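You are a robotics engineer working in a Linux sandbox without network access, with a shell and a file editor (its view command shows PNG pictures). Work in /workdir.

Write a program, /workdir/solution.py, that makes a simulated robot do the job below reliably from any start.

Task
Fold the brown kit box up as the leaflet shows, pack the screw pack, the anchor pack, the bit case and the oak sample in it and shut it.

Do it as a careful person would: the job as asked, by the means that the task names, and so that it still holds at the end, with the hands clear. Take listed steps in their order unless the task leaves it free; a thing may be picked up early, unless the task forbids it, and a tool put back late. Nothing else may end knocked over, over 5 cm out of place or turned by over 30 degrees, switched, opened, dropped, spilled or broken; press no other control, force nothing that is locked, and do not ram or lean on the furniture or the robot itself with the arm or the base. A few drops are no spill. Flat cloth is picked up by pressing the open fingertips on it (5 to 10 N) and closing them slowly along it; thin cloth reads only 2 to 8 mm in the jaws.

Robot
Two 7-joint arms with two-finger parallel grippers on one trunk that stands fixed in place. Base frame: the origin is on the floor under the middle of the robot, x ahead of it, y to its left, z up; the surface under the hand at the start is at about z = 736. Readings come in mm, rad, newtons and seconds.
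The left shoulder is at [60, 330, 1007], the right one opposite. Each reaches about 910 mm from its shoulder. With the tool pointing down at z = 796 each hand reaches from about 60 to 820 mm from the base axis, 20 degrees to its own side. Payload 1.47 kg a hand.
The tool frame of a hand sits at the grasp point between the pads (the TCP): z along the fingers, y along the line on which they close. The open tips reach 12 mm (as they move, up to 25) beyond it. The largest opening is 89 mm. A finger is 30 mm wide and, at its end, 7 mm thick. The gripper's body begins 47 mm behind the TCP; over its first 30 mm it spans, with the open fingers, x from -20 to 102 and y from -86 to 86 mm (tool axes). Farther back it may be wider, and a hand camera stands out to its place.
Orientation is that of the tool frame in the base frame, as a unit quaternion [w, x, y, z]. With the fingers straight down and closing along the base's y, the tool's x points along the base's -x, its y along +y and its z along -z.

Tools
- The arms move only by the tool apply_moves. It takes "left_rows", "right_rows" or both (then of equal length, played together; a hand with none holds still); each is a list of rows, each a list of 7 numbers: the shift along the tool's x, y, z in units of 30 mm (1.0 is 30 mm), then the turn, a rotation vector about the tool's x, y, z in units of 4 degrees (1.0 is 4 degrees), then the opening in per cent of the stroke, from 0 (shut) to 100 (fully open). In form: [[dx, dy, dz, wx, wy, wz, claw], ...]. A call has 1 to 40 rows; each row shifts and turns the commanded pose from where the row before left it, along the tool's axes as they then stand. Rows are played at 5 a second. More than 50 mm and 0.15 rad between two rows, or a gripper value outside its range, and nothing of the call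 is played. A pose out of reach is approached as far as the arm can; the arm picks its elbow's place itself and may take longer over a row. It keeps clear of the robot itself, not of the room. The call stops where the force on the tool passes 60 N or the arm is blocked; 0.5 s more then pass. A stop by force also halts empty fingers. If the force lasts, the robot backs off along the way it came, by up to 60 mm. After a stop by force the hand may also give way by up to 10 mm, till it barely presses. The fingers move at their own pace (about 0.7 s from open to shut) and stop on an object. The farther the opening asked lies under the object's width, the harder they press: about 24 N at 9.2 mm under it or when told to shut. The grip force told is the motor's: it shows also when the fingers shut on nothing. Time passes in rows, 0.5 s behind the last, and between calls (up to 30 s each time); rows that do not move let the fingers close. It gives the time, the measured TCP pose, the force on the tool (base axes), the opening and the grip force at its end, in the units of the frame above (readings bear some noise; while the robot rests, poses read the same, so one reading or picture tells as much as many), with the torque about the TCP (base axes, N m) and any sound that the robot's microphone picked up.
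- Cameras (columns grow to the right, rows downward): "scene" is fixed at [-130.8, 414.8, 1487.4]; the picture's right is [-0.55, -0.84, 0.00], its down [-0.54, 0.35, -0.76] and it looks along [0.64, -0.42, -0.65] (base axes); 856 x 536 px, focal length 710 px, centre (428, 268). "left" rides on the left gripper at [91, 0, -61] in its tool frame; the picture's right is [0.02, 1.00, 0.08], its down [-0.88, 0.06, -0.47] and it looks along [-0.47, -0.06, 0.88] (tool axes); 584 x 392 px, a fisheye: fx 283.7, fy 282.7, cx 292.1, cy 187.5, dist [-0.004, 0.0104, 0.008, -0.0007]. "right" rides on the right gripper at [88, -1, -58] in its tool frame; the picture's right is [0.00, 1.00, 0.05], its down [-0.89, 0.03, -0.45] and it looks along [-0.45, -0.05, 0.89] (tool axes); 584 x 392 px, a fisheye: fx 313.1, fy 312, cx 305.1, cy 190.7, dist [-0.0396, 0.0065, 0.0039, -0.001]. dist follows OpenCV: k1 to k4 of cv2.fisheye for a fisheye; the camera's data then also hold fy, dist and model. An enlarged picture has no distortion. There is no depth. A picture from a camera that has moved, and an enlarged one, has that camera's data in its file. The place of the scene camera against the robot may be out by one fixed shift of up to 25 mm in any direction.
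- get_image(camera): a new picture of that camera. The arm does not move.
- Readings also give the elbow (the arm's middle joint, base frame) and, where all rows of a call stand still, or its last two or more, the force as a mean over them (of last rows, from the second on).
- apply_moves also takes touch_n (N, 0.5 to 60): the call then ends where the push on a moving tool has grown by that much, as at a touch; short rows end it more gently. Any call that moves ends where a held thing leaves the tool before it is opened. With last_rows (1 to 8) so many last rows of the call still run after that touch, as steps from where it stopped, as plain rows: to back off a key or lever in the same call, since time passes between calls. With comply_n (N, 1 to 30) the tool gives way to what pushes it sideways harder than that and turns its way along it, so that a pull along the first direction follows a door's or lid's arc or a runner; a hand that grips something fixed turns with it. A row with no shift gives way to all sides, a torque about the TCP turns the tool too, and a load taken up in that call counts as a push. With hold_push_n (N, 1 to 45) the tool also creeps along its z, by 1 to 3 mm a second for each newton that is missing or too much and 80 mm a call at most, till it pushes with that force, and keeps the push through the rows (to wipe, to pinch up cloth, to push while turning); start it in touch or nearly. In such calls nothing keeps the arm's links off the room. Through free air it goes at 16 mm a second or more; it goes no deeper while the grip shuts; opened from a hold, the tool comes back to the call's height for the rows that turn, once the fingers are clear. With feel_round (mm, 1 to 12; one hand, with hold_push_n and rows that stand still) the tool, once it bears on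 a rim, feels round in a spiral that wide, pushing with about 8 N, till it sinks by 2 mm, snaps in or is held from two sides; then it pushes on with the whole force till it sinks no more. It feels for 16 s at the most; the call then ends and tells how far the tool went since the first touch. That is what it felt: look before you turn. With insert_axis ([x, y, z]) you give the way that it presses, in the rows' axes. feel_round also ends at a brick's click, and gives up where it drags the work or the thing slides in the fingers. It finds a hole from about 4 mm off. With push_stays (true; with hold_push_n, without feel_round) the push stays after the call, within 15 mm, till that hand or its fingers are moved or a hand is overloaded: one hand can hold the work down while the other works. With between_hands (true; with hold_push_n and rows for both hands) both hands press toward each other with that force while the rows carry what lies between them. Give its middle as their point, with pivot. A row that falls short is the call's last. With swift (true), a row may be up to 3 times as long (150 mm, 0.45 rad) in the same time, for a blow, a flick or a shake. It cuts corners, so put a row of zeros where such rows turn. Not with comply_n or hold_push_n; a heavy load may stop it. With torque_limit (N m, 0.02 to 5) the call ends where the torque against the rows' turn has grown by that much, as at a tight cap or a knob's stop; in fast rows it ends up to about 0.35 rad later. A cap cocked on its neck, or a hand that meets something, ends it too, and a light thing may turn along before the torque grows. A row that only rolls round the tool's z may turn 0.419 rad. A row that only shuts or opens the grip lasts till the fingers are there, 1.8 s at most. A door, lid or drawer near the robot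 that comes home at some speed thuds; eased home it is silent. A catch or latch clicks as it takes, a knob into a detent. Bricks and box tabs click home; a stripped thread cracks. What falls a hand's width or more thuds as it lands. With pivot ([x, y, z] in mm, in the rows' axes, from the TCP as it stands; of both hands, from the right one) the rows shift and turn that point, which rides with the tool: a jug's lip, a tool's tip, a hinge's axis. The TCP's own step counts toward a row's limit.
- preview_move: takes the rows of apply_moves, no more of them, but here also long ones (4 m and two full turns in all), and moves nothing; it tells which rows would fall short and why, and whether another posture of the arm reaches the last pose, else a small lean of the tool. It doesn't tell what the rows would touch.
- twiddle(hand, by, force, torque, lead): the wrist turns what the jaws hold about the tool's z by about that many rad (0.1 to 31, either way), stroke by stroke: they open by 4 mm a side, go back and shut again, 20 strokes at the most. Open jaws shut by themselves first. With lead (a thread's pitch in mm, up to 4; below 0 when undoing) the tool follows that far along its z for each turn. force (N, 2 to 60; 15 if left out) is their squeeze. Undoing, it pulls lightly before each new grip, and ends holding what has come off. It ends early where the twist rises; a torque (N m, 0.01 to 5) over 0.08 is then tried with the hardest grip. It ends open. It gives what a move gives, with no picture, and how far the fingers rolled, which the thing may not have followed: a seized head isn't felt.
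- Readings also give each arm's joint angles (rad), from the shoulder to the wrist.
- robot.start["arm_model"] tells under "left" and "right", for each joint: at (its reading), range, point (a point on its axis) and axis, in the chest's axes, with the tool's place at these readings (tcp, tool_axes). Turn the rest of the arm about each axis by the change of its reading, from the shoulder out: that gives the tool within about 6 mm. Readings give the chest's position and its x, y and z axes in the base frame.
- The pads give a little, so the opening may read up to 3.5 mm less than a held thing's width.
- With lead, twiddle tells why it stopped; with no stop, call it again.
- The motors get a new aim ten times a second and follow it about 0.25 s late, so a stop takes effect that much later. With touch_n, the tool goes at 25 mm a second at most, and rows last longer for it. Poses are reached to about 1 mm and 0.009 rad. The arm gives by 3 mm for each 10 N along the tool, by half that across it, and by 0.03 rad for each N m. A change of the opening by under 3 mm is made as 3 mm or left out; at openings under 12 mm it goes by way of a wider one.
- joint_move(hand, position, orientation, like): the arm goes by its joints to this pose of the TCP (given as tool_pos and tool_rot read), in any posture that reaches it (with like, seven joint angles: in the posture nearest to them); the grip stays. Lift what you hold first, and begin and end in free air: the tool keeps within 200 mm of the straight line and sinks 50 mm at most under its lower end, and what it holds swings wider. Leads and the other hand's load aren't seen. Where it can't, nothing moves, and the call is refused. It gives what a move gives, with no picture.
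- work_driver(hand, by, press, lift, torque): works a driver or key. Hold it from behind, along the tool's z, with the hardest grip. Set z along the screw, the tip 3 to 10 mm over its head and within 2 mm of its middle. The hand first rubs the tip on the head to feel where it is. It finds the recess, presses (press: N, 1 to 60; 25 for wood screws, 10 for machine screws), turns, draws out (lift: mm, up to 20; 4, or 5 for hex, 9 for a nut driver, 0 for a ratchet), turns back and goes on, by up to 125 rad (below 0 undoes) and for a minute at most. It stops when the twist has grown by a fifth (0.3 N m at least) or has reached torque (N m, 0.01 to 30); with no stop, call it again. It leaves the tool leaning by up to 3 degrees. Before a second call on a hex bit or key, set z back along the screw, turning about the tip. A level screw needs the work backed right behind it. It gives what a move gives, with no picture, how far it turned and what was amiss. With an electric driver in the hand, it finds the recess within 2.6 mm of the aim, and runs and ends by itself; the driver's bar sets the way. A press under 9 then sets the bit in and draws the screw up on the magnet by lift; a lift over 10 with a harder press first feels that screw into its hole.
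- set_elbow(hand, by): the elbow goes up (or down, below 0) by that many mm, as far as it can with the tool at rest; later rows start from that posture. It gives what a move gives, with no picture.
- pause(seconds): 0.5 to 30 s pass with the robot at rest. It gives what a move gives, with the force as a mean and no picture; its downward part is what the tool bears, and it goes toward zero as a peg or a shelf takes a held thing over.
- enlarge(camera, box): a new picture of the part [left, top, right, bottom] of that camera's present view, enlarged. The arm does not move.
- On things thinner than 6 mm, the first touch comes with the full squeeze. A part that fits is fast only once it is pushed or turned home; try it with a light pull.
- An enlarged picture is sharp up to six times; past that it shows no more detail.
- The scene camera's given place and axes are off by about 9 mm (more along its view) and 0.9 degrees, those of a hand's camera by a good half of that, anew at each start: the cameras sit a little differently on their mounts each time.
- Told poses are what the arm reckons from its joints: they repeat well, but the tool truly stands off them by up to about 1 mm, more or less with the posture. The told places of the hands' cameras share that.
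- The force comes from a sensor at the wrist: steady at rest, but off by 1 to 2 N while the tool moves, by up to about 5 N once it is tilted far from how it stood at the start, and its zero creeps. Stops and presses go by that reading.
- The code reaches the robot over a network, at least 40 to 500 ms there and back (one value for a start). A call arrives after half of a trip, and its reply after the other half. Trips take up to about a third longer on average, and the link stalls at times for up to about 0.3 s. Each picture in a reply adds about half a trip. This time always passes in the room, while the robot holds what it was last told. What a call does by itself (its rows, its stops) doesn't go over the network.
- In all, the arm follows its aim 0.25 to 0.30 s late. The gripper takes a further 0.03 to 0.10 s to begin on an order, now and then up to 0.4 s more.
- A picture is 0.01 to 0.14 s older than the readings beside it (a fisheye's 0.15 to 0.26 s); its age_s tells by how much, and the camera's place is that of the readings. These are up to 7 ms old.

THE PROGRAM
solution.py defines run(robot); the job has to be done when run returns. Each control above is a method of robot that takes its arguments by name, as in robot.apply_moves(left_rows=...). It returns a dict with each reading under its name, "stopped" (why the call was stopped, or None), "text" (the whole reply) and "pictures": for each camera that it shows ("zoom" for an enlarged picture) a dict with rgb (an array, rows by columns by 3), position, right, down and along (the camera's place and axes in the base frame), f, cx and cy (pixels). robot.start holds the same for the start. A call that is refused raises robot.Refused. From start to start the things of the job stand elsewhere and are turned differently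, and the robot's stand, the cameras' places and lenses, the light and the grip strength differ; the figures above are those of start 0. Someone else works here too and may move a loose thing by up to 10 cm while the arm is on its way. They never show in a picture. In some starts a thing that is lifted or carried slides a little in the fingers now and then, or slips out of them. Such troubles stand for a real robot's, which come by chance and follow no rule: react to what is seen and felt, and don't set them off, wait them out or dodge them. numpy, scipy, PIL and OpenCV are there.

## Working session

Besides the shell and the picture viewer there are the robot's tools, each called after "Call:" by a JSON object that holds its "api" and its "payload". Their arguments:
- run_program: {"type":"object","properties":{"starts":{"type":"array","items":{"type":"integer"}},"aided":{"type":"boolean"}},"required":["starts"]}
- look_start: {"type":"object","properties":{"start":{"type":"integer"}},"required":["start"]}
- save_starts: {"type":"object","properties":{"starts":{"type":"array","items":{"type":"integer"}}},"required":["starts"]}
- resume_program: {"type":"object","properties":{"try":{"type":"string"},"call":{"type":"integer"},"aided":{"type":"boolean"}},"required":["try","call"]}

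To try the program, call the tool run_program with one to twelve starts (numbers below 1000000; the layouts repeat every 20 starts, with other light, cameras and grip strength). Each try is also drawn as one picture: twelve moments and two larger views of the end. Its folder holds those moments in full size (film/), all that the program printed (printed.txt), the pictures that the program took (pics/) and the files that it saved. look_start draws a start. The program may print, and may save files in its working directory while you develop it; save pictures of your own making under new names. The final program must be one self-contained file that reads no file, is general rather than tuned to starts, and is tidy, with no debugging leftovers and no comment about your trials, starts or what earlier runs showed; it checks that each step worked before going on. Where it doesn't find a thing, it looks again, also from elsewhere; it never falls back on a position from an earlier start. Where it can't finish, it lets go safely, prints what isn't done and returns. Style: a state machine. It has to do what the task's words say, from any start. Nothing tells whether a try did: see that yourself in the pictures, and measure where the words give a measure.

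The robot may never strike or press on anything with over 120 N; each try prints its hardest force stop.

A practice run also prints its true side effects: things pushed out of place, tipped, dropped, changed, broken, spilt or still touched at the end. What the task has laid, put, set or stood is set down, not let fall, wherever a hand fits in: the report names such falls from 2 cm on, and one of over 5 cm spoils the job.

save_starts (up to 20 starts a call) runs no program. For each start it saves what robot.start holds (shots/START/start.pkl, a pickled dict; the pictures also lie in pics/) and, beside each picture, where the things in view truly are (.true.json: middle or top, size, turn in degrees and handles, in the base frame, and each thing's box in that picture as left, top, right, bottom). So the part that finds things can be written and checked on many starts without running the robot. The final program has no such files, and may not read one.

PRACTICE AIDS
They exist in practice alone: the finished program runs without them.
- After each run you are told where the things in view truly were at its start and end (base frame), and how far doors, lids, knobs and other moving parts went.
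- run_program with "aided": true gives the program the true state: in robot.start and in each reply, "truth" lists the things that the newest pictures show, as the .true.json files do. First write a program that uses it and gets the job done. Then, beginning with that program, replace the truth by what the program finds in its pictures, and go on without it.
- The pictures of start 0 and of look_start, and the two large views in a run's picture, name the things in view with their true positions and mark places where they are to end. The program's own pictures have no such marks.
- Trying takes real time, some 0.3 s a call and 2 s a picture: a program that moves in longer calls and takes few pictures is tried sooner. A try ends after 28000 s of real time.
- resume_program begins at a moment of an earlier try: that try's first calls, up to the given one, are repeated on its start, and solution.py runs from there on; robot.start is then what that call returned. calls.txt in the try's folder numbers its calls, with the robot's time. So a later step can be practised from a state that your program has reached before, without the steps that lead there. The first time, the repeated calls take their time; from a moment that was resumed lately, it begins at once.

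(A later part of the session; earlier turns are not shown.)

```bash
cd /workdir && for d in runs/045_start117 runs/046_start100; do echo "# $d"; sed -n '/== crease_inner_wall/,$p' $d/log.txt | cut -c1-200; done
```

```text
# runs/045_start117
== crease_inner_wall call 110 t 213 E[0 0 -1]0 lbe=89 lfe=60 ls=76 rbe=89 rfe=57 rs=75
111 pry:3 F [0.7 -128.9 11.9] f[0 0 0] w89 E[0 0 -1]0 
112 pry:5 F [0. -128.8 4.9] f[1 0 1] w89 E[0 -1 -1]0 
113 pry:7 F [-0.5 -122.9 4.9] f[-1 -12 1] w89 E[-1 0 -1]0 
114 pry:9 F [-0.5 -94.3 64.9] f[1 -8 4] w89 fw=23 iw=14 wt=25 E[-1 0 -1]0 
115 pry:11 F [0.3 -125.5 6.2] f[0 0 0] w89 fw=5 iw=-1 wt=7 E[-1 0 -1]0 
116 crease_inner_wall:13 F [0.4 -121. 5.5] f[1 -6 2] w89 E[-1 0 -1]0 
117 crease_inner_wall:14 F [0.2 -73.4 57.3] f[0 -5 2] w89 fw=20 iw=13 wt=57 E[-1 0 -1]0 
118 crease_inner_wall:15 F [-0.5 -75.8 42.3] f[1 -5 4] w89 fw=6 iw=11 wt=74 E[-1 0 -1]0 
119 crease_inner_wall:16 F [-0.5 -45.4 46.8] f[-1 -8 5] w89 fw=25 iw=8 lfe=86 rfe=88 wt=107 E[-1 0 -1]0 
120 crease_inner_wall:18 F [1.6 -116. 41.8] f[0 0 0] w89 fw=9 iw=1 lfe=60 rfe=57 wt=57 E[-1 0 -1]0 
== roll_front_wall call 120 t 237 E[-1 0 -1]0 fw=9 iw=1 lbe=89 lfe=60 ls=76 rbe=89 rfe=57 rs=75 wt=57
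121 roll_front_wall:11 F [-0.7 -94.5 31.8] f[1 0 2] w89 E[-1 0 -1]0 
122 roll_front_wall:12 F [0.2 -78.9 39.9] f[2 -9 0] w89 fw=20 E[-1 0 -1]0 
123 roll_front_wall:13 F [-0.9 -56.7 70.5] f[2 -6 2] w89 fw=77 lfe=90 ls=66 rfe=90 rs=65 wt=52 E[-2 0 -1]0 
124 roll_front_wall:15 F [-0.5 -67.9 50.2] f[2 -4 4] w39 fw=82 lfe=99 ls=69 rfe=100 rs=68 wt=56 E[-2 0 -1]0 
125 roll_front_wall:15 F [-0.4 -67.3 47.2] f[-2 -2 4] w36 lfe=103 ls=74 rfe=104 rs=73 wt=69 E[-2 0 -1]0 
126 roll_front_wall:15 F [0.6 -66.9 44.7] f[0 -2 4] w37 fw=78 iw=4 lfe=101 ls=80 rs=80 wt=80 E[-2 0 -1]0 
127 roll_front_wall:15 F [0.4 -66.8 42.7] f[2 -1 6] w35 ls=84 rs=84 wt=86 E[-2 0 -1]0 
128 roll_front_wall:15 F [0.2 -67.3 41.6] f[0 -2 2] w34 iw=6 lfe=96 ls=88 rfe=97 rs=87 wt=91 E[-2 0 -1]0 REM stopped in row 1 (left hand): the held thing left the tool
129 roll_front_wall:15 F [0.1 -67.4 41.6] f[1 -2 5] w34 E[-2 0 -1]0 
130 roll_front_wall:15 F [0.2 -73.9 42. ] f[0 -1 2] w33 fw=76 lfe=88 rfe=88 wt=86 E[-2 0 -1]0 REM stopped in row 2 (left hand): the held thing left the tool
131 roll_front_wall:15 F [0.2 -73.8 41.7] f[1 -2 5] w33 E[-2 0 -1]0 
132 roll_front_wall:15 F [0.1 -67. 40.3] f[2 -2 3] w33 fw=85 lfe=96 rfe=96 wt=88 E[-2 0 -1]0 
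133 roll_front_wall:15 F [-0.3 -62.6 41.7] f[1 -2 2] w33 lfe=93 rfe=94 wt=85 E[-2 0 -1]0 
134 roll_front_wall:15 F [-0.5 -60.6 41.7] f[1 -3 2] w35 fw=88 E[-2 0 -1]0 
135 roll_front_wall:15 F [-0.7 -59.2 40. ] f[-1 -2 3] w33 fw=91 lfe=96 rfe=96 rs=89 wt=88 E[-2 0 -1]0 
136 roll_front_wall:17 F [-0.7 -58.7 37.3] f[-1 -2 3] w34 iw=8 lfe=90 ls=90 rfe=90 wt=97 E[-2 0 -1]0 
137 roll_front_wall:17 F [-1. -60.3 34.4] f[1 -1 11] w30 iw=16 wt=99 E[-2 0 -1]0 
138 roll_front_wall:17 F [-0.9 -62.4 27.4] f[2 -2 5] w26 iw=36 E[-2 0 -1]0 REM stopped in row 2 (left hand): the held thing left the tool
139 roll_front_wall:17 F [-1. -62.4 27.4] f[3 -1 9] w27 E[-2 0 -1]0 
140 roll_front_wall:17 F [-1.4 -63.2 23.7] f[-1 0 1] w25 iw=43 E[-2 0 -1]0 REM stopped in row 2 (left hand): the held thing left the tool
141 roll_front_wall:17 F [-1.4 -63.4 23.4] f[1 3 6] w24 E[-2 0 -1]0 
142 roll_front_wall:17 F [-0.3 -65.9 19.6] f[-2 0 0] w20 fw=89 iw=58 E[-2 0 -1]0 REM stopped in row 1 (left hand): the held thing left the tool
143 roll_front_wall:17 F [-0.2 -66. 19.8] f[-2 1 -1] w20 E[-2 -1 -1]0 
144 roll_front_wall:19 F [-0.5 -65.9 13.9] f[0 0 4] w28 wt=97 E[-2 -1 -1]0 
145 roll_front_wall:19 F [-0.3 -67.9 11.4] f[1 0 8] w34 iw=60 E[-2 -1 -1]0 
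146 roll_front_wall:19 F [-0.3 -67.7 11. ] f[2 1 8] w34 iw=64 wt=94 E[-2 -1 -1]0 
147 roll_front_wall:19 F [-0.1 -71. 11. ] f[-1 3 3] w24 iw=94 ls=88 wt=75 E[-2 -1 -1]0 
148 roll_front_wall:19 F [0.1 -73.1 11.6] f[-3 1 0] w14 iw=108 wt=70 E[-2 -1 -1]0 
149 roll_front_wall:19 F [0.9 -71.6 11.8] f[-3 2 -1] w12 E[-2 -1 -1]1 
150 roll_front_wall:19 F [1.2 -71.7 15.2] f[1 0 1] w11 iw=102 wt=77 E[-2 -1 -1]1 REM stopped in row 1 (left hand): the held thing left the tool
151 roll_front_wall:19 F [1.1 -71.7 15. ] f[3 -1 2] w11 iw=100 wt=79 E[-2 -1 -1]1 
152 roll_front_wall:21 F [0.3 -70.9 14.8] f[0 0 0] w35 E[-2 -1 -1]1 
153 roll_front_wall:22 F [0.5 -70.7 85.6] f[0 0 0] w35 E[-2 -1 -1]1 
== lock_tabs call 153 t 281 E[-2 -1 -1]1 fw=89 iw=100 lbe=89 lfe=90 ls=88 rbe=89 rfe=90 rs=89 wt=79
154 lock_tabs:3 F [0.2 -67.2 55.7] f[0 0 0] w0 E[-2 -1 -1]1 
155 lock_tabs:4 F [0.7 -67.6 48.7] f[0 0 0] w0 iw=98 wt=81 E[-2 -1 -1]1 REM heard: click, click
156 lock_tabs:6 F [0.3 -67.1 46.7] f[11 0 21] w0 iw=89 wt=90 E[-3 -1 -1]1 
157 lock_tabs:7 F [0.7 -68.2 82.5] f[0 0 0] w0 E[-3 -2 -1]1 
== END call 157 t 287 E[-3 -2 -1]1 fw=89 iw=89 lbe=89 lfe=90 ls=88 rbe=89 rfe=90 rs=89 wt=90
# runs/046_start100
== crease_inner_wall call 146 t 287 E[0 0 -1]-0 lbe=92 lfe=57 ls=72 rbe=91 rfe=57 rs=73
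147 pry:3 F [0.9 -151.2 84.8] f[0 0 -1] w89 E[0 0 -1]-0 
148 pry:4 F [-0.4 -151.3 11.4] f[0 1 -1] w89 E[0 0 -1]-0 
149 pry:7 F [-0.3 -150.9 5.1] f[0 0 0] w89 E[0 0 -1]-0 
150 pry:9 F [-1.6 -146.1 4.7] f[1 -10 2] w89 E[0 0 -1]-0 
151 pry:11 F [-0.5 -107.4 75.5] f[0 0 0] w89 iw=-2 wt=3 E[0 0 -1]-0 
152 pry:13 F [0.1 -153.5 8. ] f[0 0 0] w89 E[0 0 -1]-0 
153 pry:7 F [0.5 -153.6 5.1] f[0 0 0] w89 E[0 0 -1]-0 
154 pry:9 F [-1. -145.8 4.6] f[0 -13 2] w89 E[0 0 -1]-0 
155 pry:11 F [-0.6 -107.8 76.2] f[-1 -4 1] w89 fw=21 iw=14 wt=34 E[0 1 -1]-0 
156 pry:13 F [2. -151.7 7.1] f[0 0 0] w89 fw=4 iw=0 wt=12 E[0 1 -1]-0 
157 crease_inner_wall:13 F [1. -141.7 5.4] f[1 -6 1] w89 E[-1 1 -1]-0 
158 crease_inner_wall:14 F [1.5 -85.4 67.3] f[1 -5 2] w89 fw=25 iw=13 wt=52 E[-1 1 -1]-0 
159 crease_inner_wall:15 F [-0.6 -88.9 51.8] f[0 -5 2] w89 fw=15 iw=11 wt=63 E[-1 1 -1]-0 
160 crease_inner_wall:16 F [-0.7 -50. 58.1] f[3 -8 9] w89 fw=38 iw=8 lfe=89 rfe=86 wt=100 E[-1 1 -1]-0 
161 crease_inner_wall:18 F [1.5 -129.1 38.9] f[0 0 0] w89 fw=17 iw=1 lfe=57 rfe=57 wt=53 E[-1 1 -1]-0 
== roll_front_wall call 161 t 321 E[-1 1 -1]-0 fw=17 iw=1 lbe=92 lfe=57 ls=72 rbe=91 rfe=57 rs=73 wt=53
162 roll_front_wall:11 F [-0.2 -108.3 31.8] f[1 -2 2] w89 E[-1 1 -1]-0 
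163 roll_front_wall:12 F [0.6 -86.9 43.5] f[1 -2 -1] w89 fw=25 wt=60 E[-1 1 -1]-0 
164 roll_front_wall:13 F [-0.4 -65.1 78.4] f[1 -5 -3] w89 fw=74 lbe=89 lfe=85 ls=61 rbe=89 rfe=85 rs=61 wt=48 E[-1 1 -1]-0 
165 roll_front_wall:15 F [-0.9 -75.6 65.8] f[2 -6 6] w64 fw=68 iw=3 ls=65 rfe=83 rs=66 wt=63 E[-1 1 -1]-0 
166 roll_front_wall:15 F [-0.5 -72.3 60.9] f[1 -5 7] w62 iw=6 lfe=90 rfe=90 wt=72 E[-1 1 -1]-0 
167 roll_front_wall:15 F [-0.8 -65.9 59. ] f[-1 1 8] w62 fw=73 iw=9 lfe=102 ls=67 rfe=102 rs=68 E[-1 1 -1]-0 
168 roll_front_wall:15 F [-0.8 -69.3 56. ] f[0 2 11] w60 fw=69 lfe=97 rfe=96 wt=74 E[-1 1 -1]-0 
169 roll_front_wall:15 F [-0.8 -68.4 54.5] f[-2 4 11] w60 rfe=98 E[-1 1 -1]-0 
170 roll_front_wall:15 F [-1. -79.1 53.3] f[-2 4 12] w59 fw=58 lfe=85 rfe=85 wt=78 E[-1 1 -1]-0 
171 roll_front_wall:15 F [-0.8 -74. 52.5] f[-4 -2 10] w59 fw=63 lfe=95 rfe=94 E[-1 1 -1]-0 
172 roll_front_wall:15 F [-0.7 -68.9 53.6] f[-2 -8 12] w59 fw=69 iw=7 lfe=100 rfe=99 E[-1 1 -1]-0 
173 roll_front_wall:15 F [-0.5 -62.2 55.6] f[-1 -9 16] w60 fw=76 lbe=91 lfe=104 rfe=103 wt=71 E[-1 1 -1]-0 
174 roll_front_wall:15 F [-0.3 -57.3 53.5] f[-1 -6 18] w60 fw=82 lfe=113 rfe=113 wt=69 E[-1 1 -1]-0 
175 roll_front_wall:17 F [0.2 -57.5 44. ] f[-3 -3 17] w57 E[-1 1 -1]-0 
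176 roll_front_wall:17 F [6.3 -63.3 27. ] f[0 -2 1] w46 fw=84 iw=1 lfe=96 rfe=95 wt=49 E[-1 1 -1]-0 
177 roll_front_wall:17 F [1.3 -62.3 32.3] f[1 -3 0] w39 fw=87 wt=42 E[-1 1 -1]-0 
178 roll_front_wall:17 F [0.9 -64.3 32.2] f[7 -5 9] w35 iw=-1 wt=38 E[-1 1 -1]-0 
179 roll_front_wall:17 F [0. -67. 32.5] f[18 -8 27] w34 fw=83 lfe=89 rfe=89 E[-2 1 -1]-0 
180 roll_front_wall:17 F [0.1 -68.3 32.5] f[28 -9 48] w34 rbe=91 E[-2 1 -1]-0 
181 roll_front_wall:19 F [-1.3 -69.2 35.4] f[1 -4 6] w28 fw=81 lbe=93 lfe=86 rfe=86 wt=34 E[-3 5 -1]-0 REM stops so far: 1, the hardest at 68 N stopped in row 2 (left hand): the force on the tool pass
!! TROUBLE roll_front_wall a move was stopped (stopped in row 2 (left hand): the force on the tool passed its limit at 68 N (the readings are from after the stop); the commanded pose is now the measur
182 state:10 get_image E[-3 5 -1]-0 
183 state:10 get_image E[-3 5 -1]-0 
== END call 183 t 348 E[-3 5 -1]-0 fw=81 iw=-1 lbe=93 lfe=86 ls=67 rbe=91 rfe=86 rs=68 wt=34
```

```bash
cd /workdir && for d in runs/046_start104 runs/046_start112; do echo "# $d"; sed -n '/== crease_inner_wall/,$p' $d/log.txt | cut -c1-200; done
```

```text
# runs/046_start104
== crease_inner_wall call 115 t 232 E[-1 -1 0]0 lbe=93 lfe=57 ls=77 rbe=96 rfe=56 rs=74
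116 pry:3 F [0.4 -138.5 83.8] f[0 0 0] w88 E[-1 0 0]0 
117 pry:4 F [0.2 -138.8 11.9] f[0 1 0] w88 E[0 0 0]0 
118 pry:7 F [-0.8 -139.4 5.2] f[0 0 0] w88 E[0 0 0]0 
119 pry:9 F [1.2 -132.3 4.9] f[-1 -11 2] w89 E[0 0 0]0 
120 pry:11 F [0. -94.1 70.3] f[0 1 0] w88 iw=-2 rbe=98 wt=3 E[0 0 0]0 
121 pry:13 F [0.5 -139.2 8.2] f[0 0 0] w88 E[0 0 0]0 
122 pry:7 F [-0.3 -139.4 5.2] f[0 0 0] w88 E[0 0 0]0 
123 pry:9 F [1.8 -130.7 4.7] f[0 -12 1] w89 E[0 1 0]0 
124 pry:11 F [1.3 -93.8 70.6] f[1 -3 1] w89 fw=20 iw=14 wt=36 E[1 2 0]0 
125 pry:13 F [-1.4 -135.5 7.6] f[0 1 0] w88 fw=4 iw=0 wt=14 E[1 2 0]0 
126 crease_inner_wall:13 F [-0.9 -126.1 6.5] f[-2 -6 1] w89 E[1 2 0]0 
127 crease_inner_wall:14 F [-1.4 -73.2 63.5] f[0 -4 1] w89 fw=27 iw=13 lbe=96 ls=75 rbe=100 rs=72 wt=52 E[1 2 0]0 
128 crease_inner_wall:15 F [0.7 -79.8 47.3] f[0 -4 2] w89 fw=18 iw=10 wt=56 E[1 2 0]0 
129 crease_inner_wall:16 F [0.7 -46.2 53.5] f[0 -6 5] w89 fw=37 iw=8 lfe=78 rfe=80 wt=96 E[1 2 0]0 
130 crease_inner_wall:18 F [-1.9 -120.3 39.9] f[0 1 0] w88 fw=16 iw=1 lfe=57 rfe=56 wt=51 E[1 2 0]0 
== roll_front_wall call 130 t 266 E[1 2 0]0 fw=16 iw=1 lbe=96 lfe=57 ls=75 rbe=100 rfe=56 rs=72 wt=51
131 roll_front_wall:11 F [0.9 -100.7 32.3] f[0 0 2] w89 E[1 2 0]0 
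132 roll_front_wall:12 F [-1.2 -77.7 40.5] f[-2 -1 -1] w89 fw=22 rbe=102 wt=53 E[1 2 0]0 
133 roll_front_wall:13 F [0.8 -60.3 75.8] f[-2 -4 -1] w89 fw=70 lbe=92 lfe=80 ls=66 rbe=96 rfe=80 rs=65 wt=50 E[1 2 0]0 
134 roll_front_wall:15 F [1.1 -73.7 59.9] f[-2 -7 4] w58 fw=62 iw=4 rfe=78 rs=67 wt=66 E[1 2 0]0 
135 roll_front_wall:15 F [1.3 -69.2 56.7] f[-2 -8 9] w58 fw=64 iw=6 lfe=85 rfe=84 wt=72 E[1 2 0]0 
136 roll_front_wall:15 F [1.3 -63.1 55.1] f[1 -3 12] w57 fw=70 iw=9 lfe=96 rfe=95 E[1 2 0]0 
137 roll_front_wall:15 F [1.2 -60.1 53.5] f[2 6 15] w57 fw=72 iw=13 lfe=102 rfe=100 wt=69 E[1 2 0]0 
138 roll_front_wall:15 F [0.9 -63. 52.4] f[2 9 17] w55 fw=69 iw=15 lfe=98 rfe=97 rs=69 E[1 2 0]0 
139 roll_front_wall:15 F [0.9 -73.8 51.1] f[2 10 23] w55 fw=56 iw=18 lfe=84 rfe=82 wt=72 E[1 2 0]0 
140 roll_front_wall:15 F [1.1 -76.4 44.8] f[2 -2 18] w53 fw=52 lbe=94 lfe=80 ls=68 rfe=79 wt=74 E[1 2 0]0 
141 roll_front_wall:15 F [0.9 -69.9 47.1] f[1 -12 18] w54 fw=60 iw=12 lfe=85 rfe=85 E[1 2 0]0 
142 roll_front_wall:15 F [0.8 -59.8 49.6] f[2 -13 19] w55 fw=72 lfe=93 rfe=92 wt=65 E[1 2 0]0 
143 roll_front_wall:15 F [0.8 -54.8 48.5] f[4 -8 19] w55 fw=78 lfe=102 rfe=101 wt=63 E[1 2 0]0 
144 roll_front_wall:17 F [0.4 -52.5 43.6] f[5 -6 21] w52 fw=82 iw=14 lfe=108 rfe=107 wt=61 E[1 2 0]0 
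145 roll_front_wall:17 F [-8.8 -58.5 22.2] f[-2 -4 2] w36 fw=84 iw=4 lfe=91 rfe=91 wt=40 E[1 2 0]0 
146 roll_front_wall:17 F [-1.2 -59.5 29.9] f[0 -2 -2] w35 E[1 2 0]0 
147 roll_front_wall:17 F [-0.9 -58.7 32.2] f[0 -2 -3] w35 lfe=93 E[1 2 0]0 
148 roll_front_wall:17 F [0.9 -60.9 29.2] f[0 -2 1] w30 lfe=91 wt=34 E[1 2 0]0 
149 roll_front_wall:17 F [2. -64.6 28.1] f[0 -2 -1] w26 fw=81 iw=2 lfe=86 rfe=86 wt=30 E[2 2 0]0 
150 roll_front_wall:17 F [2.6 -63.8 27.2] f[-1 -3 6] w26 E[2 2 0]0 
151 roll_front_wall:17 F [2.4 -66.5 27.5] f[-2 -6 17] w24 wt=28 E[2 2 0]0 
152 roll_front_wall:19 F [2.2 -66.9 19.3] f[-4 -8 29] w35 fw=79 iw=6 lfe=89 rfe=89 wt=50 E[2 3 0]0 
153 roll_front_wall:19 F [2.4 -64.4 17.3] f[-4 -6 39] w40 fw=85 iw=8 lfe=101 rfe=101 wt=52 E[2 3 0]0 
154 roll_front_wall:19 F [2.4 -76.6 14.8] f[-3 -14 48] w37 fw=71 iw=12 lfe=88 rfe=88 wt=62 E[2 3 0]0 
155 roll_front_wall:19 F [2.4 -79.3 13.9] f[-3 -23 49] w36 fw=65 lfe=82 rfe=81 wt=64 E[2 3 0]0 
156 roll_front_wall:19 F [2.6 -65.8 18.9] f[2 -13 50] w35 fw=80 iw=8 lfe=90 rfe=90 wt=47 E[2 3 0]0 
157 roll_front_wall:19 F [3.2 -85.7 10.8] f[-7 -3 17] w28 fw=46 lfe=69 rfe=68 wt=70 E[2 9 0]0 REM stops so far: 1, the hardest at 68 N stopped in row 2 (right hand): the force on the tool passed its l
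!! TROUBLE roll_front_wall a move was stopped (stopped in row 2 (right hand): the force on the tool passed its limit at 68 N (the readings are from after the stop); the commanded pose is now the measu
158 state:10 get_image wt=68 E[3 9 0]0 
159 state:10 get_image E[3 9 0]0 
== END call 159 t 302 E[3 9 0]0 fw=46 iw=8 lbe=94 lfe=69 ls=68 rbe=96 rfe=68 rs=69 wt=68
# runs/046_start112
== crease_inner_wall call 109 t 210 E[0 1 0]-0 lbe=88 lfe=59 ls=76 rbe=91 rfe=57 rs=76
110 pry:3 F [-0.9 -131.4 84.2] f[0 0 0] w89 E[0 1 0]-0 
111 pry:4 F [0.7 -132.6 11.6] f[0 0 0] w89 E[0 1 0]-0 
112 pry:7 F [0.8 -132.3 5.2] f[0 0 0] w89 E[0 1 0]-0 
113 pry:9 F [-0.5 -123.2 4.7] f[-1 -10 1] w89 E[-1 4 0]-0 
114 pry:11 F [1. -87.9 68.6] f[0 0 0] w89 fw=4 wt=5 E[-1 4 0]-0 
115 pry:13 F [-0.3 -130.3 8. ] f[0 0 0] w89 E[-1 4 0]-0 
116 pry:7 F [0.2 -130.2 5. ] f[0 0 0] w89 E[-2 4 0]-0 
117 pry:9 F [-1.6 -120.3 4.6] f[-1 -13 2] w89 E[-2 5 0]-0 
118 pry:11 F [-1.1 -86.3 69.2] f[-1 -4 1] w89 fw=34 iw=10 lfe=62 ls=72 rfe=60 rs=70 wt=19 E[-2 5 0]1 
119 pry:13 F [0.6 -125.5 7.6] f[0 0 0] w89 fw=12 iw=0 lfe=59 rfe=57 wt=7 E[-2 5 0]-0 
120 crease_inner_wall:13 F [0.8 -116.1 5.1] f[1 -7 1] w89 E[-2 5 0]-0 
121 crease_inner_wall:14 F [0.8 -63.3 62.4] f[1 -4 1] w89 fw=46 iw=12 lfe=68 ls=68 rfe=68 rs=68 wt=22 E[-3 4 0]-0 
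122 crease_inner_wall:15 F [0.6 -75.1 43.3] f[1 -2 0] w89 fw=43 iw=7 lfe=66 rfe=65 wt=16 E[-3 4 0]-0 
123 crease_inner_wall:16 F [-1.3 -42. 52.2] f[1 -5 5] w89 fw=68 iw=4 lfe=80 rfe=80 wt=13 E[-3 4 0]-0 
124 crease_inner_wall:18 F [1.6 -118.4 41.8] f[0 0 0] w89 fw=34 iw=1 lfe=59 rfe=57 wt=8 E[-3 4 0]-0 
== roll_front_wall call 124 t 244 E[-3 4 0]-0 fw=34 iw=1 lbe=88 lfe=59 ls=68 rbe=91 rfe=57 rs=68 wt=8
125 roll_front_wall:11 F [-1.1 -94.8 32.4] f[0 0 0] w89 E[-3 4 0]-0 
126 roll_front_wall:12 F [-1.1 -77. 43.2] f[0 -6 5] w89 fw=36 iw=9 rfe=59 wt=18 E[-3 4 0]-0 
127 roll_front_wall:13 F [-0.1 -54.4 71.6] f[-2 -5 -2] w89 fw=70 iw=-1 lfe=81 rfe=81 wt=5 E[-3 4 0]-0 
128 roll_front_wall:15 F [0.7 -64.6 53.5] f[-2 -3 -2] w43 fw=75 lfe=83 rfe=83 E[-3 4 0]-0 
129 roll_front_wall:15 F [0.7 -62.8 50.4] f[-1 -3 -3] w41 E[-3 4 0]-0 
130 roll_front_wall:15 F [1. -62.9 47.7] f[-1 -3 -4] w38 fw=73 E[-3 4 0]-0 
131 roll_front_wall:15 F [0.5 -62. 45.8] f[0 -3 -2] w38 E[-3 4 0]-0 
132 roll_front_wall:15 F [0.6 -61.7 45. ] f[2 -3 -2] w38 E[-3 4 0]-0 
133 roll_front_wall:15 F [-1.3 -69.1 46.1] f[1 -2 -2] w36 fw=66 lfe=79 rfe=79 E[-3 4 0]-0 
134 roll_front_wall:15 F [-1.7 -62.8 46.1] f[1 -4 0] w36 fw=74 lfe=83 rfe=83 E[-3 4 0]-0 
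135 roll_front_wall:15 F [-1.6 -58.4 46.7] f[0 -4 1] w37 fw=79 lfe=85 rfe=85 E[-3 4 0]-0 
136 roll_front_wall:15 F [-0.2 -55. 45.5] f[-2 -4 2] w37 fw=84 lfe=87 rfe=87 E[-3 4 0]-0 
137 roll_front_wall:15 F [0.5 -53.6 42.2] f[-2 -4 0] w37 E[-3 4 0]-0 
138 roll_front_wall:17 F [0.9 -53.9 38.6] f[-2 -3 0] w37 E[-3 4 0]-0 
139 roll_front_wall:17 F [0.4 -55.1 33.2] f[0 -3 1] w35 E[-3 4 0]-0 
140 roll_front_wall:17 F [-0.1 -57.6 30.7] f[3 -4 9] w30 iw=-3 E[-4 4 0]-0 
141 roll_front_wall:17 F [-2.7 -60.1 30.9] f[9 -8 26] w26 fw=81 iw=-5 wt=2 E[-5 4 0]-0 
142 roll_front_wall:17 F [-3.4 -63.6 29.2] f[11 -12 42] w22 rfe=85 E[-6 5 0]-0 
143 roll_front_wall:19 F [-8.7 -65.5 27.4] f[-1 -2 3] w36 fw=70 iw=6 lfe=81 rfe=81 wt=15 E[-10 8 0]-0 REM stops so far: 1, the hardest at 67 N stopped in row 4 (left hand): the force on the tool passe
!! TROUBLE roll_front_wall a move was stopped (stopped in row 4 (left hand): the force on the tool passed its limit at 67 N (the readings are from after the stop); the commanded pose is now the measur
144 state:10 get_image E[-10 7 0]-0 
145 state:10 get_image E[-10 7 0]-0 
== END call 145 t 268 E[-10 7 0]-0 fw=70 iw=6 lbe=88 lfe=81 ls=68 rbe=91 rfe=81 rs=68 wt=15
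```

```bash
cd /workdir && sed -n '/^def run/,$p' runs/041_start148/solution.py | tail -30; cut -c1-230 runs/041_start148/log.txt | head -60; cut -c1-230 runs/042_start148/log.txt | head -30
```

```text
def run(robot):
    g=G(robot); g.pic(); g.setup(); F,B=g.F,g.Bk; W,D=g.W,g.D; g.O[2]=740
    H=49.5
    slide(g,(450,100),183); g.pic(); g.frame(); g.O[2]=740
    lid=Lid(g,H,42,6); h=B
    g.go(h,lid.jaw(lid.L+90,100),lid.jaw(lid.L+10,100),lid.jaw(lid.L+10,20),lid.jaw(lid.L-25,20),step=25); g.rep(h,'straddle')
    g.go(h,(None,None,0)); g.rep(h,'pinch')
    lid=Lid(g,H,47,10); g.go(h,lid.jaw(lid.L-25,0)); g.rep(h,'up'); g.pic()
    g.go(F,(None,None,55)); g.rep(F,'F open'); g.go(F,*g.by(F,[0,0,100])); g.go(F,g.tp([0,-40,140],ori((0,-1)),0),step=40,turn=8); g.rep(F,'F up')
    for s in (-1,1): wing(g,lid,s)
    g.go(F,g.tp([0,-70,150],ori((-1,0)),50),step=40,turn=8)
    grip_front(g,H); flap(g,H)
    g.zoom(g.w([0,100,80]),200)
239 slid tip [ -0.6 -73.8  16. ] F [-0.3  0.1 -0.1] w 9.6 O [-16.9 365.8] [1.6 0.  0.4] bw=37 fw=90 iw=89 lbe=89 lfe=90 ls=90 lf=1 rbe=90 rs=90 wt=92 box [-2. -1.  2.] -177.0 0
243 straddle tip [  0.2 192.5 122.6] F [1.4 0.1 0.5] w 18.0 O [  1.4 -72.3] [-0.3  0.   0. ] fw=90 iw=89 lfe=90 ls=90 lid=6 lf=1 rs=90 wt=92 box [0. 1. 2.] -177.0 0
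244 pinch tip [  0.2 192.8 122.5] F [1.3 0.3 0.6] w 2.9 O [  1.4 -72.4] [-0.2 -0.2 -0.2] fw=90 iw=89 lfe=90 ls=90 lid=6 rs=90 wt=92 box [0. 1. 2.] -177.0 0
245 up tip [ -0.5 174.3 137.4] F [1.4 0.2 0.7] w 2.9 O [  1.4 -72.5] [-0.8 -0.5 -0.3] fw=90 iw=89 lfe=90 ls=90 lid=9 rs=90 wt=91 box [-1.  1.  2.] -177.0 0
247 F open tip [  1.4 -72.4  15.9] F [-0.4 -0.2  0.1] w 48.7 O [ -0.4 174.4] [1.2 0.  0.9] fw=89 iw=89 lfe=90 ls=90 lid=9 rs=90 wt=90 box [-1.  0.  2.] -177.0 0
252 F up tip [ -0.4 -40.2 139.8] F [-0.2 -0.2  0.2] w 0.0 O [ -0.4 174.3] [1.3 0.  0.7] bw=48 fw=89 iw=89 lfe=90 ls=90 lid=9 wt=90 box [-1.  0.  2.] -177.0 0
255 wing beside tip [-162.6  173.7   92.2] F [-0.1 -0.2  0. ] w 0.0 O [ -0.4 174.3] [1.2 0.  0.8] bw=48 lbe=89 ls=90 lid=9 rbe=90 rs=90 box [-1.  0.  2.] -177.0 0
257 wing touch tip [-150.9  173.    92.1] F [-3.1 -0.4 -0.8] w 0.0 O [  1.1 173.7] [4.  0.2 1.7] bw=48 lbe=89 ls=90 lid=9 rbe=90 rs=90 box [ 1. -0.  2.] -177.0 0
259 w20 tip [-149.   161.5   98.6] F [-4.7  1.3 -2.5] w 0.0 O [  2.  171.8] [ 5.8 -1.6  2.8] bw=48 lbe=89 llw=11 ls=90 lid=9 rbe=90 rs=90 box [ 5. -3.  3.] -176.0 1
260 w40 tip [-142.8  150.4  105.4] F [-6.1  0.2 -2.1] w 0.0 O [  3.1 172.4] [ 7.2 -0.4  2.5] bw=48 lbe=89 llw=32 ls=90 lid=9 rbe=90 rs=90 box [ 6. -2.  3.] -176.0 1
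261 w60 tip [-132.5  142.9  111.3] F [-4.8 -0.5 -1.3] w 0.0 O [  2.1 173.3] [5.9 0.6 1.9] bw=48 lbe=89 lfe=90 llw=56 ls=90 lid=9 rbe=90 rs=90 box [ 4. -1.  2.] -176.0 0
263 w120 tip [-93.6 129.1 130.9] F [-5.  -0.1 -0.2] w 0.0 O [  2.1 173.2] [5.8 0.1 1.3] bw=47 lbe=89 lfe=90 llw=118 ls=90 lid=9 rbe=90 wt=90 box [ 4. -1.  2.] -176.0 0
266 w175 tip [-76.6 147.8 119.1] F [-2.9 -2.3  1.9] w 0.0 O [  1.2 174.9] [ 4.1  2.1 -0.6] bw=46 lbe=89 lfe=90 llw=168 ls=90 lid=11 rbe=90 wt=90 box [ 1. -0.  2.] -177.0 0
269 wfree tip [-138.9  126.9  131.1] F [-0.3 -0.3 -0.2] w 0.0 O [ -0.6 174.1] [1.3 0.1 0.1] bw=47 lbe=89 lfe=90 llw=93 ls=90 lid=10 rbe=90 rs=90 box [-1.  0.  2.] -177.0 0
275 wing beside tip [162.4 173.3  90.3] F [-0.2 -0.1 -0.1] w 0.0 O [ -0.4 174.4] [ 1.4 -0.2  0.5] bw=47 lbe=89 llw=93 ls=90 lid=10 rbe=90 rs=90 wt=90 box [-1.  0.  2.] -177.0 0
277 wing touch tip [148.7 174.6  90.8] F [ 3.5 -0.5 -1. ] w 0.0 O [ -2.8 175.4] [-2.2  0.3  0.7] bw=47 lbe=89 llw=93 ls=90 lid=10 rbe=90 rlw=-1 rs=90 wt=90 box [-5.  1.  3.] -177.0 1
279 w20 tip [147.6 163.8  98.5] F [ 4.4  1.6 -2.6] w 0.0 O [ -3.4 174.4] [-3.2 -1.9  2.4] bw=47 lbe=89 llw=93 ls=90 lid=8 rbe=90 rlw=11 rs=90 wt=90 box [-8.  0.  3.] -178.0 1
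280 w40 tip [141.9 154.  104.8] F [ 6.3  1.  -1.7] w 0.0 O [ -4.7 175.4] [-5.3 -1.1  1.9] bw=48 lbe=89 llw=93 ls=90 lid=8 rbe=90 rlw=28 rs=90 wt=90 box [-11.   1.   4.] -179.0 1
281 w60 tip [130.7 145.4 110.4] F [ 5.8 -1.1  0.4] w 0.0 O [ -4.7 176.1] [-4.7  0.9  0.4] bw=48 lbe=89 llw=93 ls=90 lid=9 rbe=90 rlw=54 rs=90 wt=90 box [-10.   3.   3.] -178.0 1
283 w120 tip [ 92.6 129.7 131. ] F [4.3 0.5 0.4] w 0.0 O [ -3.3 175.2] [-3.3 -0.6  0.3] bw=48 iw=89 lbe=89 llw=93 lid=8 rbe=90 rlw=116 rs=90 wt=90 box [-7.  1.  3.] -178.0 1
286 w175 tip [ 75.5 147.9 118. ] F [ 2.  -2.1  1.4] w 0.0 O [ -2.1 176. ] [-1.2  1.8 -0.4] bw=46 iw=89 lbe=89 llw=93 lid=11 rbe=90 rlw=168 rs=90 wt=90 box [-4.  1.  3.] -177.0 1
288 wfree tip [141.7 123.7 133.6] F [-0.  -0.1 -0.1] w 0.0 O [ -0.6 174.5] [ 1.2 -0.1  0.1] bw=47 lbe=89 llw=93 ls=90 lid=10 rbe=90 rlw=92 rs=90 wt=90 box [-1.  0.  2.] -177.0 0
298 grip front tip [ -0.3 -73.4  14.9] F [-0.2 -0.4  0. ] w 9.6 O [ -0.5 174.5] [1.3 0.1 0.5] fw=90 iw=90 lfe=90 llw=93 ls=90 lid=10 rlw=92 rs=90 wt=91 box [-1.  0.  2.] -177.0 0
301 flap pinched tip [  0.3 191.7 163.4] F [ 1.4 -0.2  0.1] w 2.9 O [ -0.3 -73.3] [-0.4 -0.1  0.1] fw=90 iw=90 lfe=90 llw=93 ls=90 lid=8 rlw=92 rs=90 wt=91 box [-1.  0.  2.] -177.0 0
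302 flap (44, 8, 25) tip [ -0.1 201.5 154.4] F [ 0.8 -0.1  1.3] w 2.9 O [ -0.1 -73.4] [-0.2  0.4  0.2] fw=90 iw=90 lfe=90 llw=93 ls=90 lid=10 lf=24 rlw=92 rs=90 wt=91 box [-1.  0.  2.] -177.0 0
304 flap (40, 7, 50) tip [ -0.1 210.8 143.7] F [ 0.1 -0.1  0.8] w 3.2 O [ -0.7 -73.5] [-0.6 -0.1  0. ] fw=90 iw=90 lfe=90 llw=93 ls=90 lid=10 lf=50 rlw=92 rs=90 wt=91 box [-2.  0.  2.] -177.0 0
305 flap (36, 6, 70) tip [ -0.6 220.5 131.8] F [-0.2 -0.7 -0.6] w 3.2 O [ -0.6 -73.1] [-0.5  0.8  0. ] fw=90 iw=90 lfe=90 llw=93 ls=90 lid=9 lf=69 rlw=92 rs=90 wt=91 box [-1.  0.  2.] -177.0 0
306 flap (33, 5, 88) tip [  0.1 227.7 121.7] F [-1.2 -1.7 -0.6] w 3.2 O [ -0.7 -72.5] [0.1 2.1 0.4] fw=90 iw=90 lfe=90 llw=93 ls=90 lid=8 lf=87 rlw=92 rs=90 wt=91 box [-2.  1.  3.] -177.0 1
311 flap free tip [  0.5 202.3 215.2] F [0.1 0.3 0.1] w 26.7 O [ -0.4 -73.1] [-0.  -0.2  0. ] fw=90 iw=90 lbe=89 lfe=90 ls=90 lid=8 lf=43 rbe=90 rs=90 wt=90 box [-1.  0.  2.] -177.0 0
317 backstop tip [ -0.1 -81.1  34.9] F [-0.1 -0.1  0.2] w 0.0 O [  1.4 202.7] [0.1 0.3 0. ] fw=89 iw=90 lfe=90 llw=93 ls=90 lid=7 lf=43 rlw=92 rs=90 wt=89 box [0. 0. 1.] -177.0 0
319 behind tip [ -0.8 286.7  59.9] F [ 1.5 -0.2  0.8] w 0.0 O [  0.1 -81.7] [-0.1  0.   0.1] fw=89 iw=90 lfe=90 llw=93 ls=90 lid=7 lf=43 rlw=92 rs=90 wt=89 box [0. 0. 1.] -177.0 0
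322 60 tip [  0.1 131.6 100.7] F [1.6 0.4 0.2] w 18.0 O [  0.1 -81.8] [-0.  -0.4 -0.3] bw=59 fw=89 iw=90 lfe=90 llw=93 lid=9 lf=43 rbe=90 rlw=92 wt=89 box [0. 2. 8.] -177.0 5
323 78 tip [ 0.3 84.5 96.3] F [1.7 1.  0.7] w 44.7 O [  0.2 -82. ] [ 0.3 -1.   0.1] bw=86 fw=89 iw=90 lbe=89 llw=93 lid=12 lf=43 rbe=90 rlw=92 wt=89 box [0. 2. 7.] -177.0 4
325 88 tip [-1.1 52.4 74.5] F [1.6 3.  1.4] w 62.3 O [ -0.3 -83.2] [ 0.1 -2.4  0. ] bw=90 fw=90 iw=90 lbe=90 llw=93 lid=38 lf=43 rbe=90 rlw=92 rs=90 wt=89 box [-1.  0.  6.] -177.0 4
326 fork55 tip [ 0.6 45.5 62.3] F [1.9 2.1 1.6] w 71.9 O [ -0.1 -82.6] [-0.3 -1.7 -0.3] bw=90 fw=89 iw=90 lbe=90 llw=93 lid=51 lf=43 rbe=90 rlw=92 rs=90 wt=89 box [-1. -2.  2.] -177.0 0
329 above tip [  0.1 -69.7 154.1] F [ 0.2 -0.6  0.5] w 0.0 O [ 0.7 45.7] [1.3 0.2 1.6] bw=90 iw=90 lbe=90 llw=93 ls=90 lid=46 lf=44 rbe=90 rlw=92 rs=90 wt=89 box [ -1. -16.   1.] -177.0 0
330 (55, 43) tip [  0.  -69.4 132.3] F [-0.2 -0.1  1.1] w 0.0 O [ 0.6 45.6] [1.3 0.  0.4] bw=90 fw=89 iw=90 lbe=90 llw=93 lid=53 lf=51 rbe=90 rlw=92 rs=90 wt=89 box [-1. -5.  1.] -177.0 0
332 (55, 60) tip [  0.  -67.8 124.5] F [-0.1 -0.9  1.1] w 0.0 O [ 0.6 46. ] [1.7 1.  0.6] bw=90 fw=89 iw=90 lbe=90 llw=93 lid=56 lf=52 rbe=90 rlw=92 rs=90 wt=89 box [-1.  0.  1.] -177.0 0
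333 (56, 80) tip [  0.1 -63.5 112.3] F [-0.6 -2.6  2.1] w 0.0 O [ 0.2 46.7] [1.5 2.5 0.6] bw=90 fw=89 iw=90 lbe=90 llw=93 lid=57 lf=71 rbe=90 rfe=90 rlw=92 wt=89 box [-1.  1.  1.] -177.0 0
334 (58, 100) tip [ -0.9 -59.5 105. ] F [-0.7 -4.9  3. ] w 0.0 O [-0.1 47.7] [1.7 4.3 0.8] bw=90 fw=89 iw=90 lbe=90 llw=93 lid=59 lf=84 rbe=90 rfe=90 rlw=92 wt=89 box [-2.  2.  1.] -177.0 0
335 (60, 112) tip [ -0.5 -55.1 100.9] F [-1.3 -5.8  3.3] w 0.0 O [-0.2 48.6] [2.2 5.4 1.1] bw=89 fw=89 iw=90 lbe=90 llw=93 lid=61 lf=97 rbe=90 rfe=90 rlw=92 wt=89 box [-1.  3.  1.] -177.0 0
337 (67, 112) tip [  1.1 -60.6  83.7] F [-0.  -6.2  1. ] w 0.0 O [ 0.1 43.9] [1.3 6.3 0.4] bw=90 fw=89 iw=90 lbe=90 llw=93 lid=66 lf=104 rbe=90 rlw=92 rs=90 wt=89 box [0. 1. 2.] -176.0 0
337  tip [ 0.1 43.9 55.8] F [1.3 6.3 0.4] w 71.6 O [  1.1 -60.6] [-0.  -6.2  1. ] bw=90 fw=89 iw=90 lbe=90 llw=93 lid=66 lf=104 rbe=90 rlw=92 rs=90 wt=89 box [0. 1. 2.] -176.0 0
338 (74, 110) tip [  1.  -64.3  69.9] F [-0.6 -5.6 -0.3] w 0.0 O [-0.2 43.2] [1.7 5.5 1.7] bw=90 fw=89 iw=90 lbe=90 llw=93 lid=72 lf=104 rbe=90 rlw=92 rs=90 wt=89 box [-1.  1.  1.] -176.0 0
338  tip [-0.2 43.2 53.2] F [1.7 5.5 1.7] w 70.8 O [  1.  -64.3] [-0.6 -5.6 -0.3] bw=90 fw=89 iw=90 lbe=90 llw=93 lid=72 lf=104 rbe=90 rlw=92 rs=90 wt=89 box [-1.  1.  1.] -176.0 0
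340 (80, 104) tip [  0.  -67.5  56. ] F [ 0.1 -4.5  1.2] w 0.0 O [-0.6 43.1] [0.1 5.1 3.4] bw=90 fw=89 iw=90 lbe=90 llw=93 lid=78 lf=99 rbe=90 rlw=92 rs=90 wt=89 box [-2.  2.  1.] -177.0 0
340  tip [-0.6 43.1 49.9] F [0.1 5.1 3.4] w 70.8 O [  0.  -67.5] [ 0.1 -4.5  1.2] bw=90 fw=89 iw=90 lbe=90 llw=93 lid=78 lf=99 rbe=90 rlw=92 rs=90 wt=89 box [-2.  2.  1.] -177.0 0
  REM ['stopped in row 2 (right hand): the held thing left the tool; the commanded pose is now the measured one']
342 off tip [  0.1 -92.5  60.8] F [ 0.   0.1 -0.3] w 0.0 O [ 1.4 39.6] [0.4 0.5 0.9] bw=86 fw=89 iw=90 lbe=89 llw=93 lid=82 lf=92 rbe=89 rlw=92 rs=90 wt=89 box [ 1. -5.  1.] -177.0 0
343 85 tip [-0.  42.8 46.6] F [ 0.5 -0.4  2.5] w 69.3 O [  0.1 -92.3] [-0.1  0.2 -0.2] bw=87 fw=89 iw=90 lbe=89 llw=92 lid=86 lf=91 rbe=89 rlw=92 rs=90 wt=89 box [-0. -5.  1.] -176.0 0
344 90 tip [-0.8 45.6 42.2] F [0.1 1.  0.9] w 68.7 O [ -0.  -92.2] [ 0.   0.2 -0.3] bw=87 fw=89 iw=90 lbe=89 llw=92 lid=93 lf=87 rbe=89 rlw=92 rs=90 wt=89 box [-2. -2.  1.] -177.0 0
345 92 tip [ 0.7 42.2 42.1] F [ 0.3 -0.3  1.4] w 69.3 O [ -0.  -92.3] [ 0.   0.1 -0.3] bw=88 fw=89 iw=90 lbe=89 llw=92 lid=93 lf=86 rbe=89 rlw=92 rs=90 wt=89 box [-0. -5.  1.] -177.0 0
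353 free tip [  0.8  81.8 141.6] F [0.3 0.1 0. ] w 68.7 O [ -0.  -92.3] [ 0.   0.1 -0.4] bw=88 fw=89 iw=90 llw=92 ls=90 lid=93 lf=86 rbe=89 rlw=92 rs=90 wt=89 box [-0. -4.  1.] -177.0 0
```

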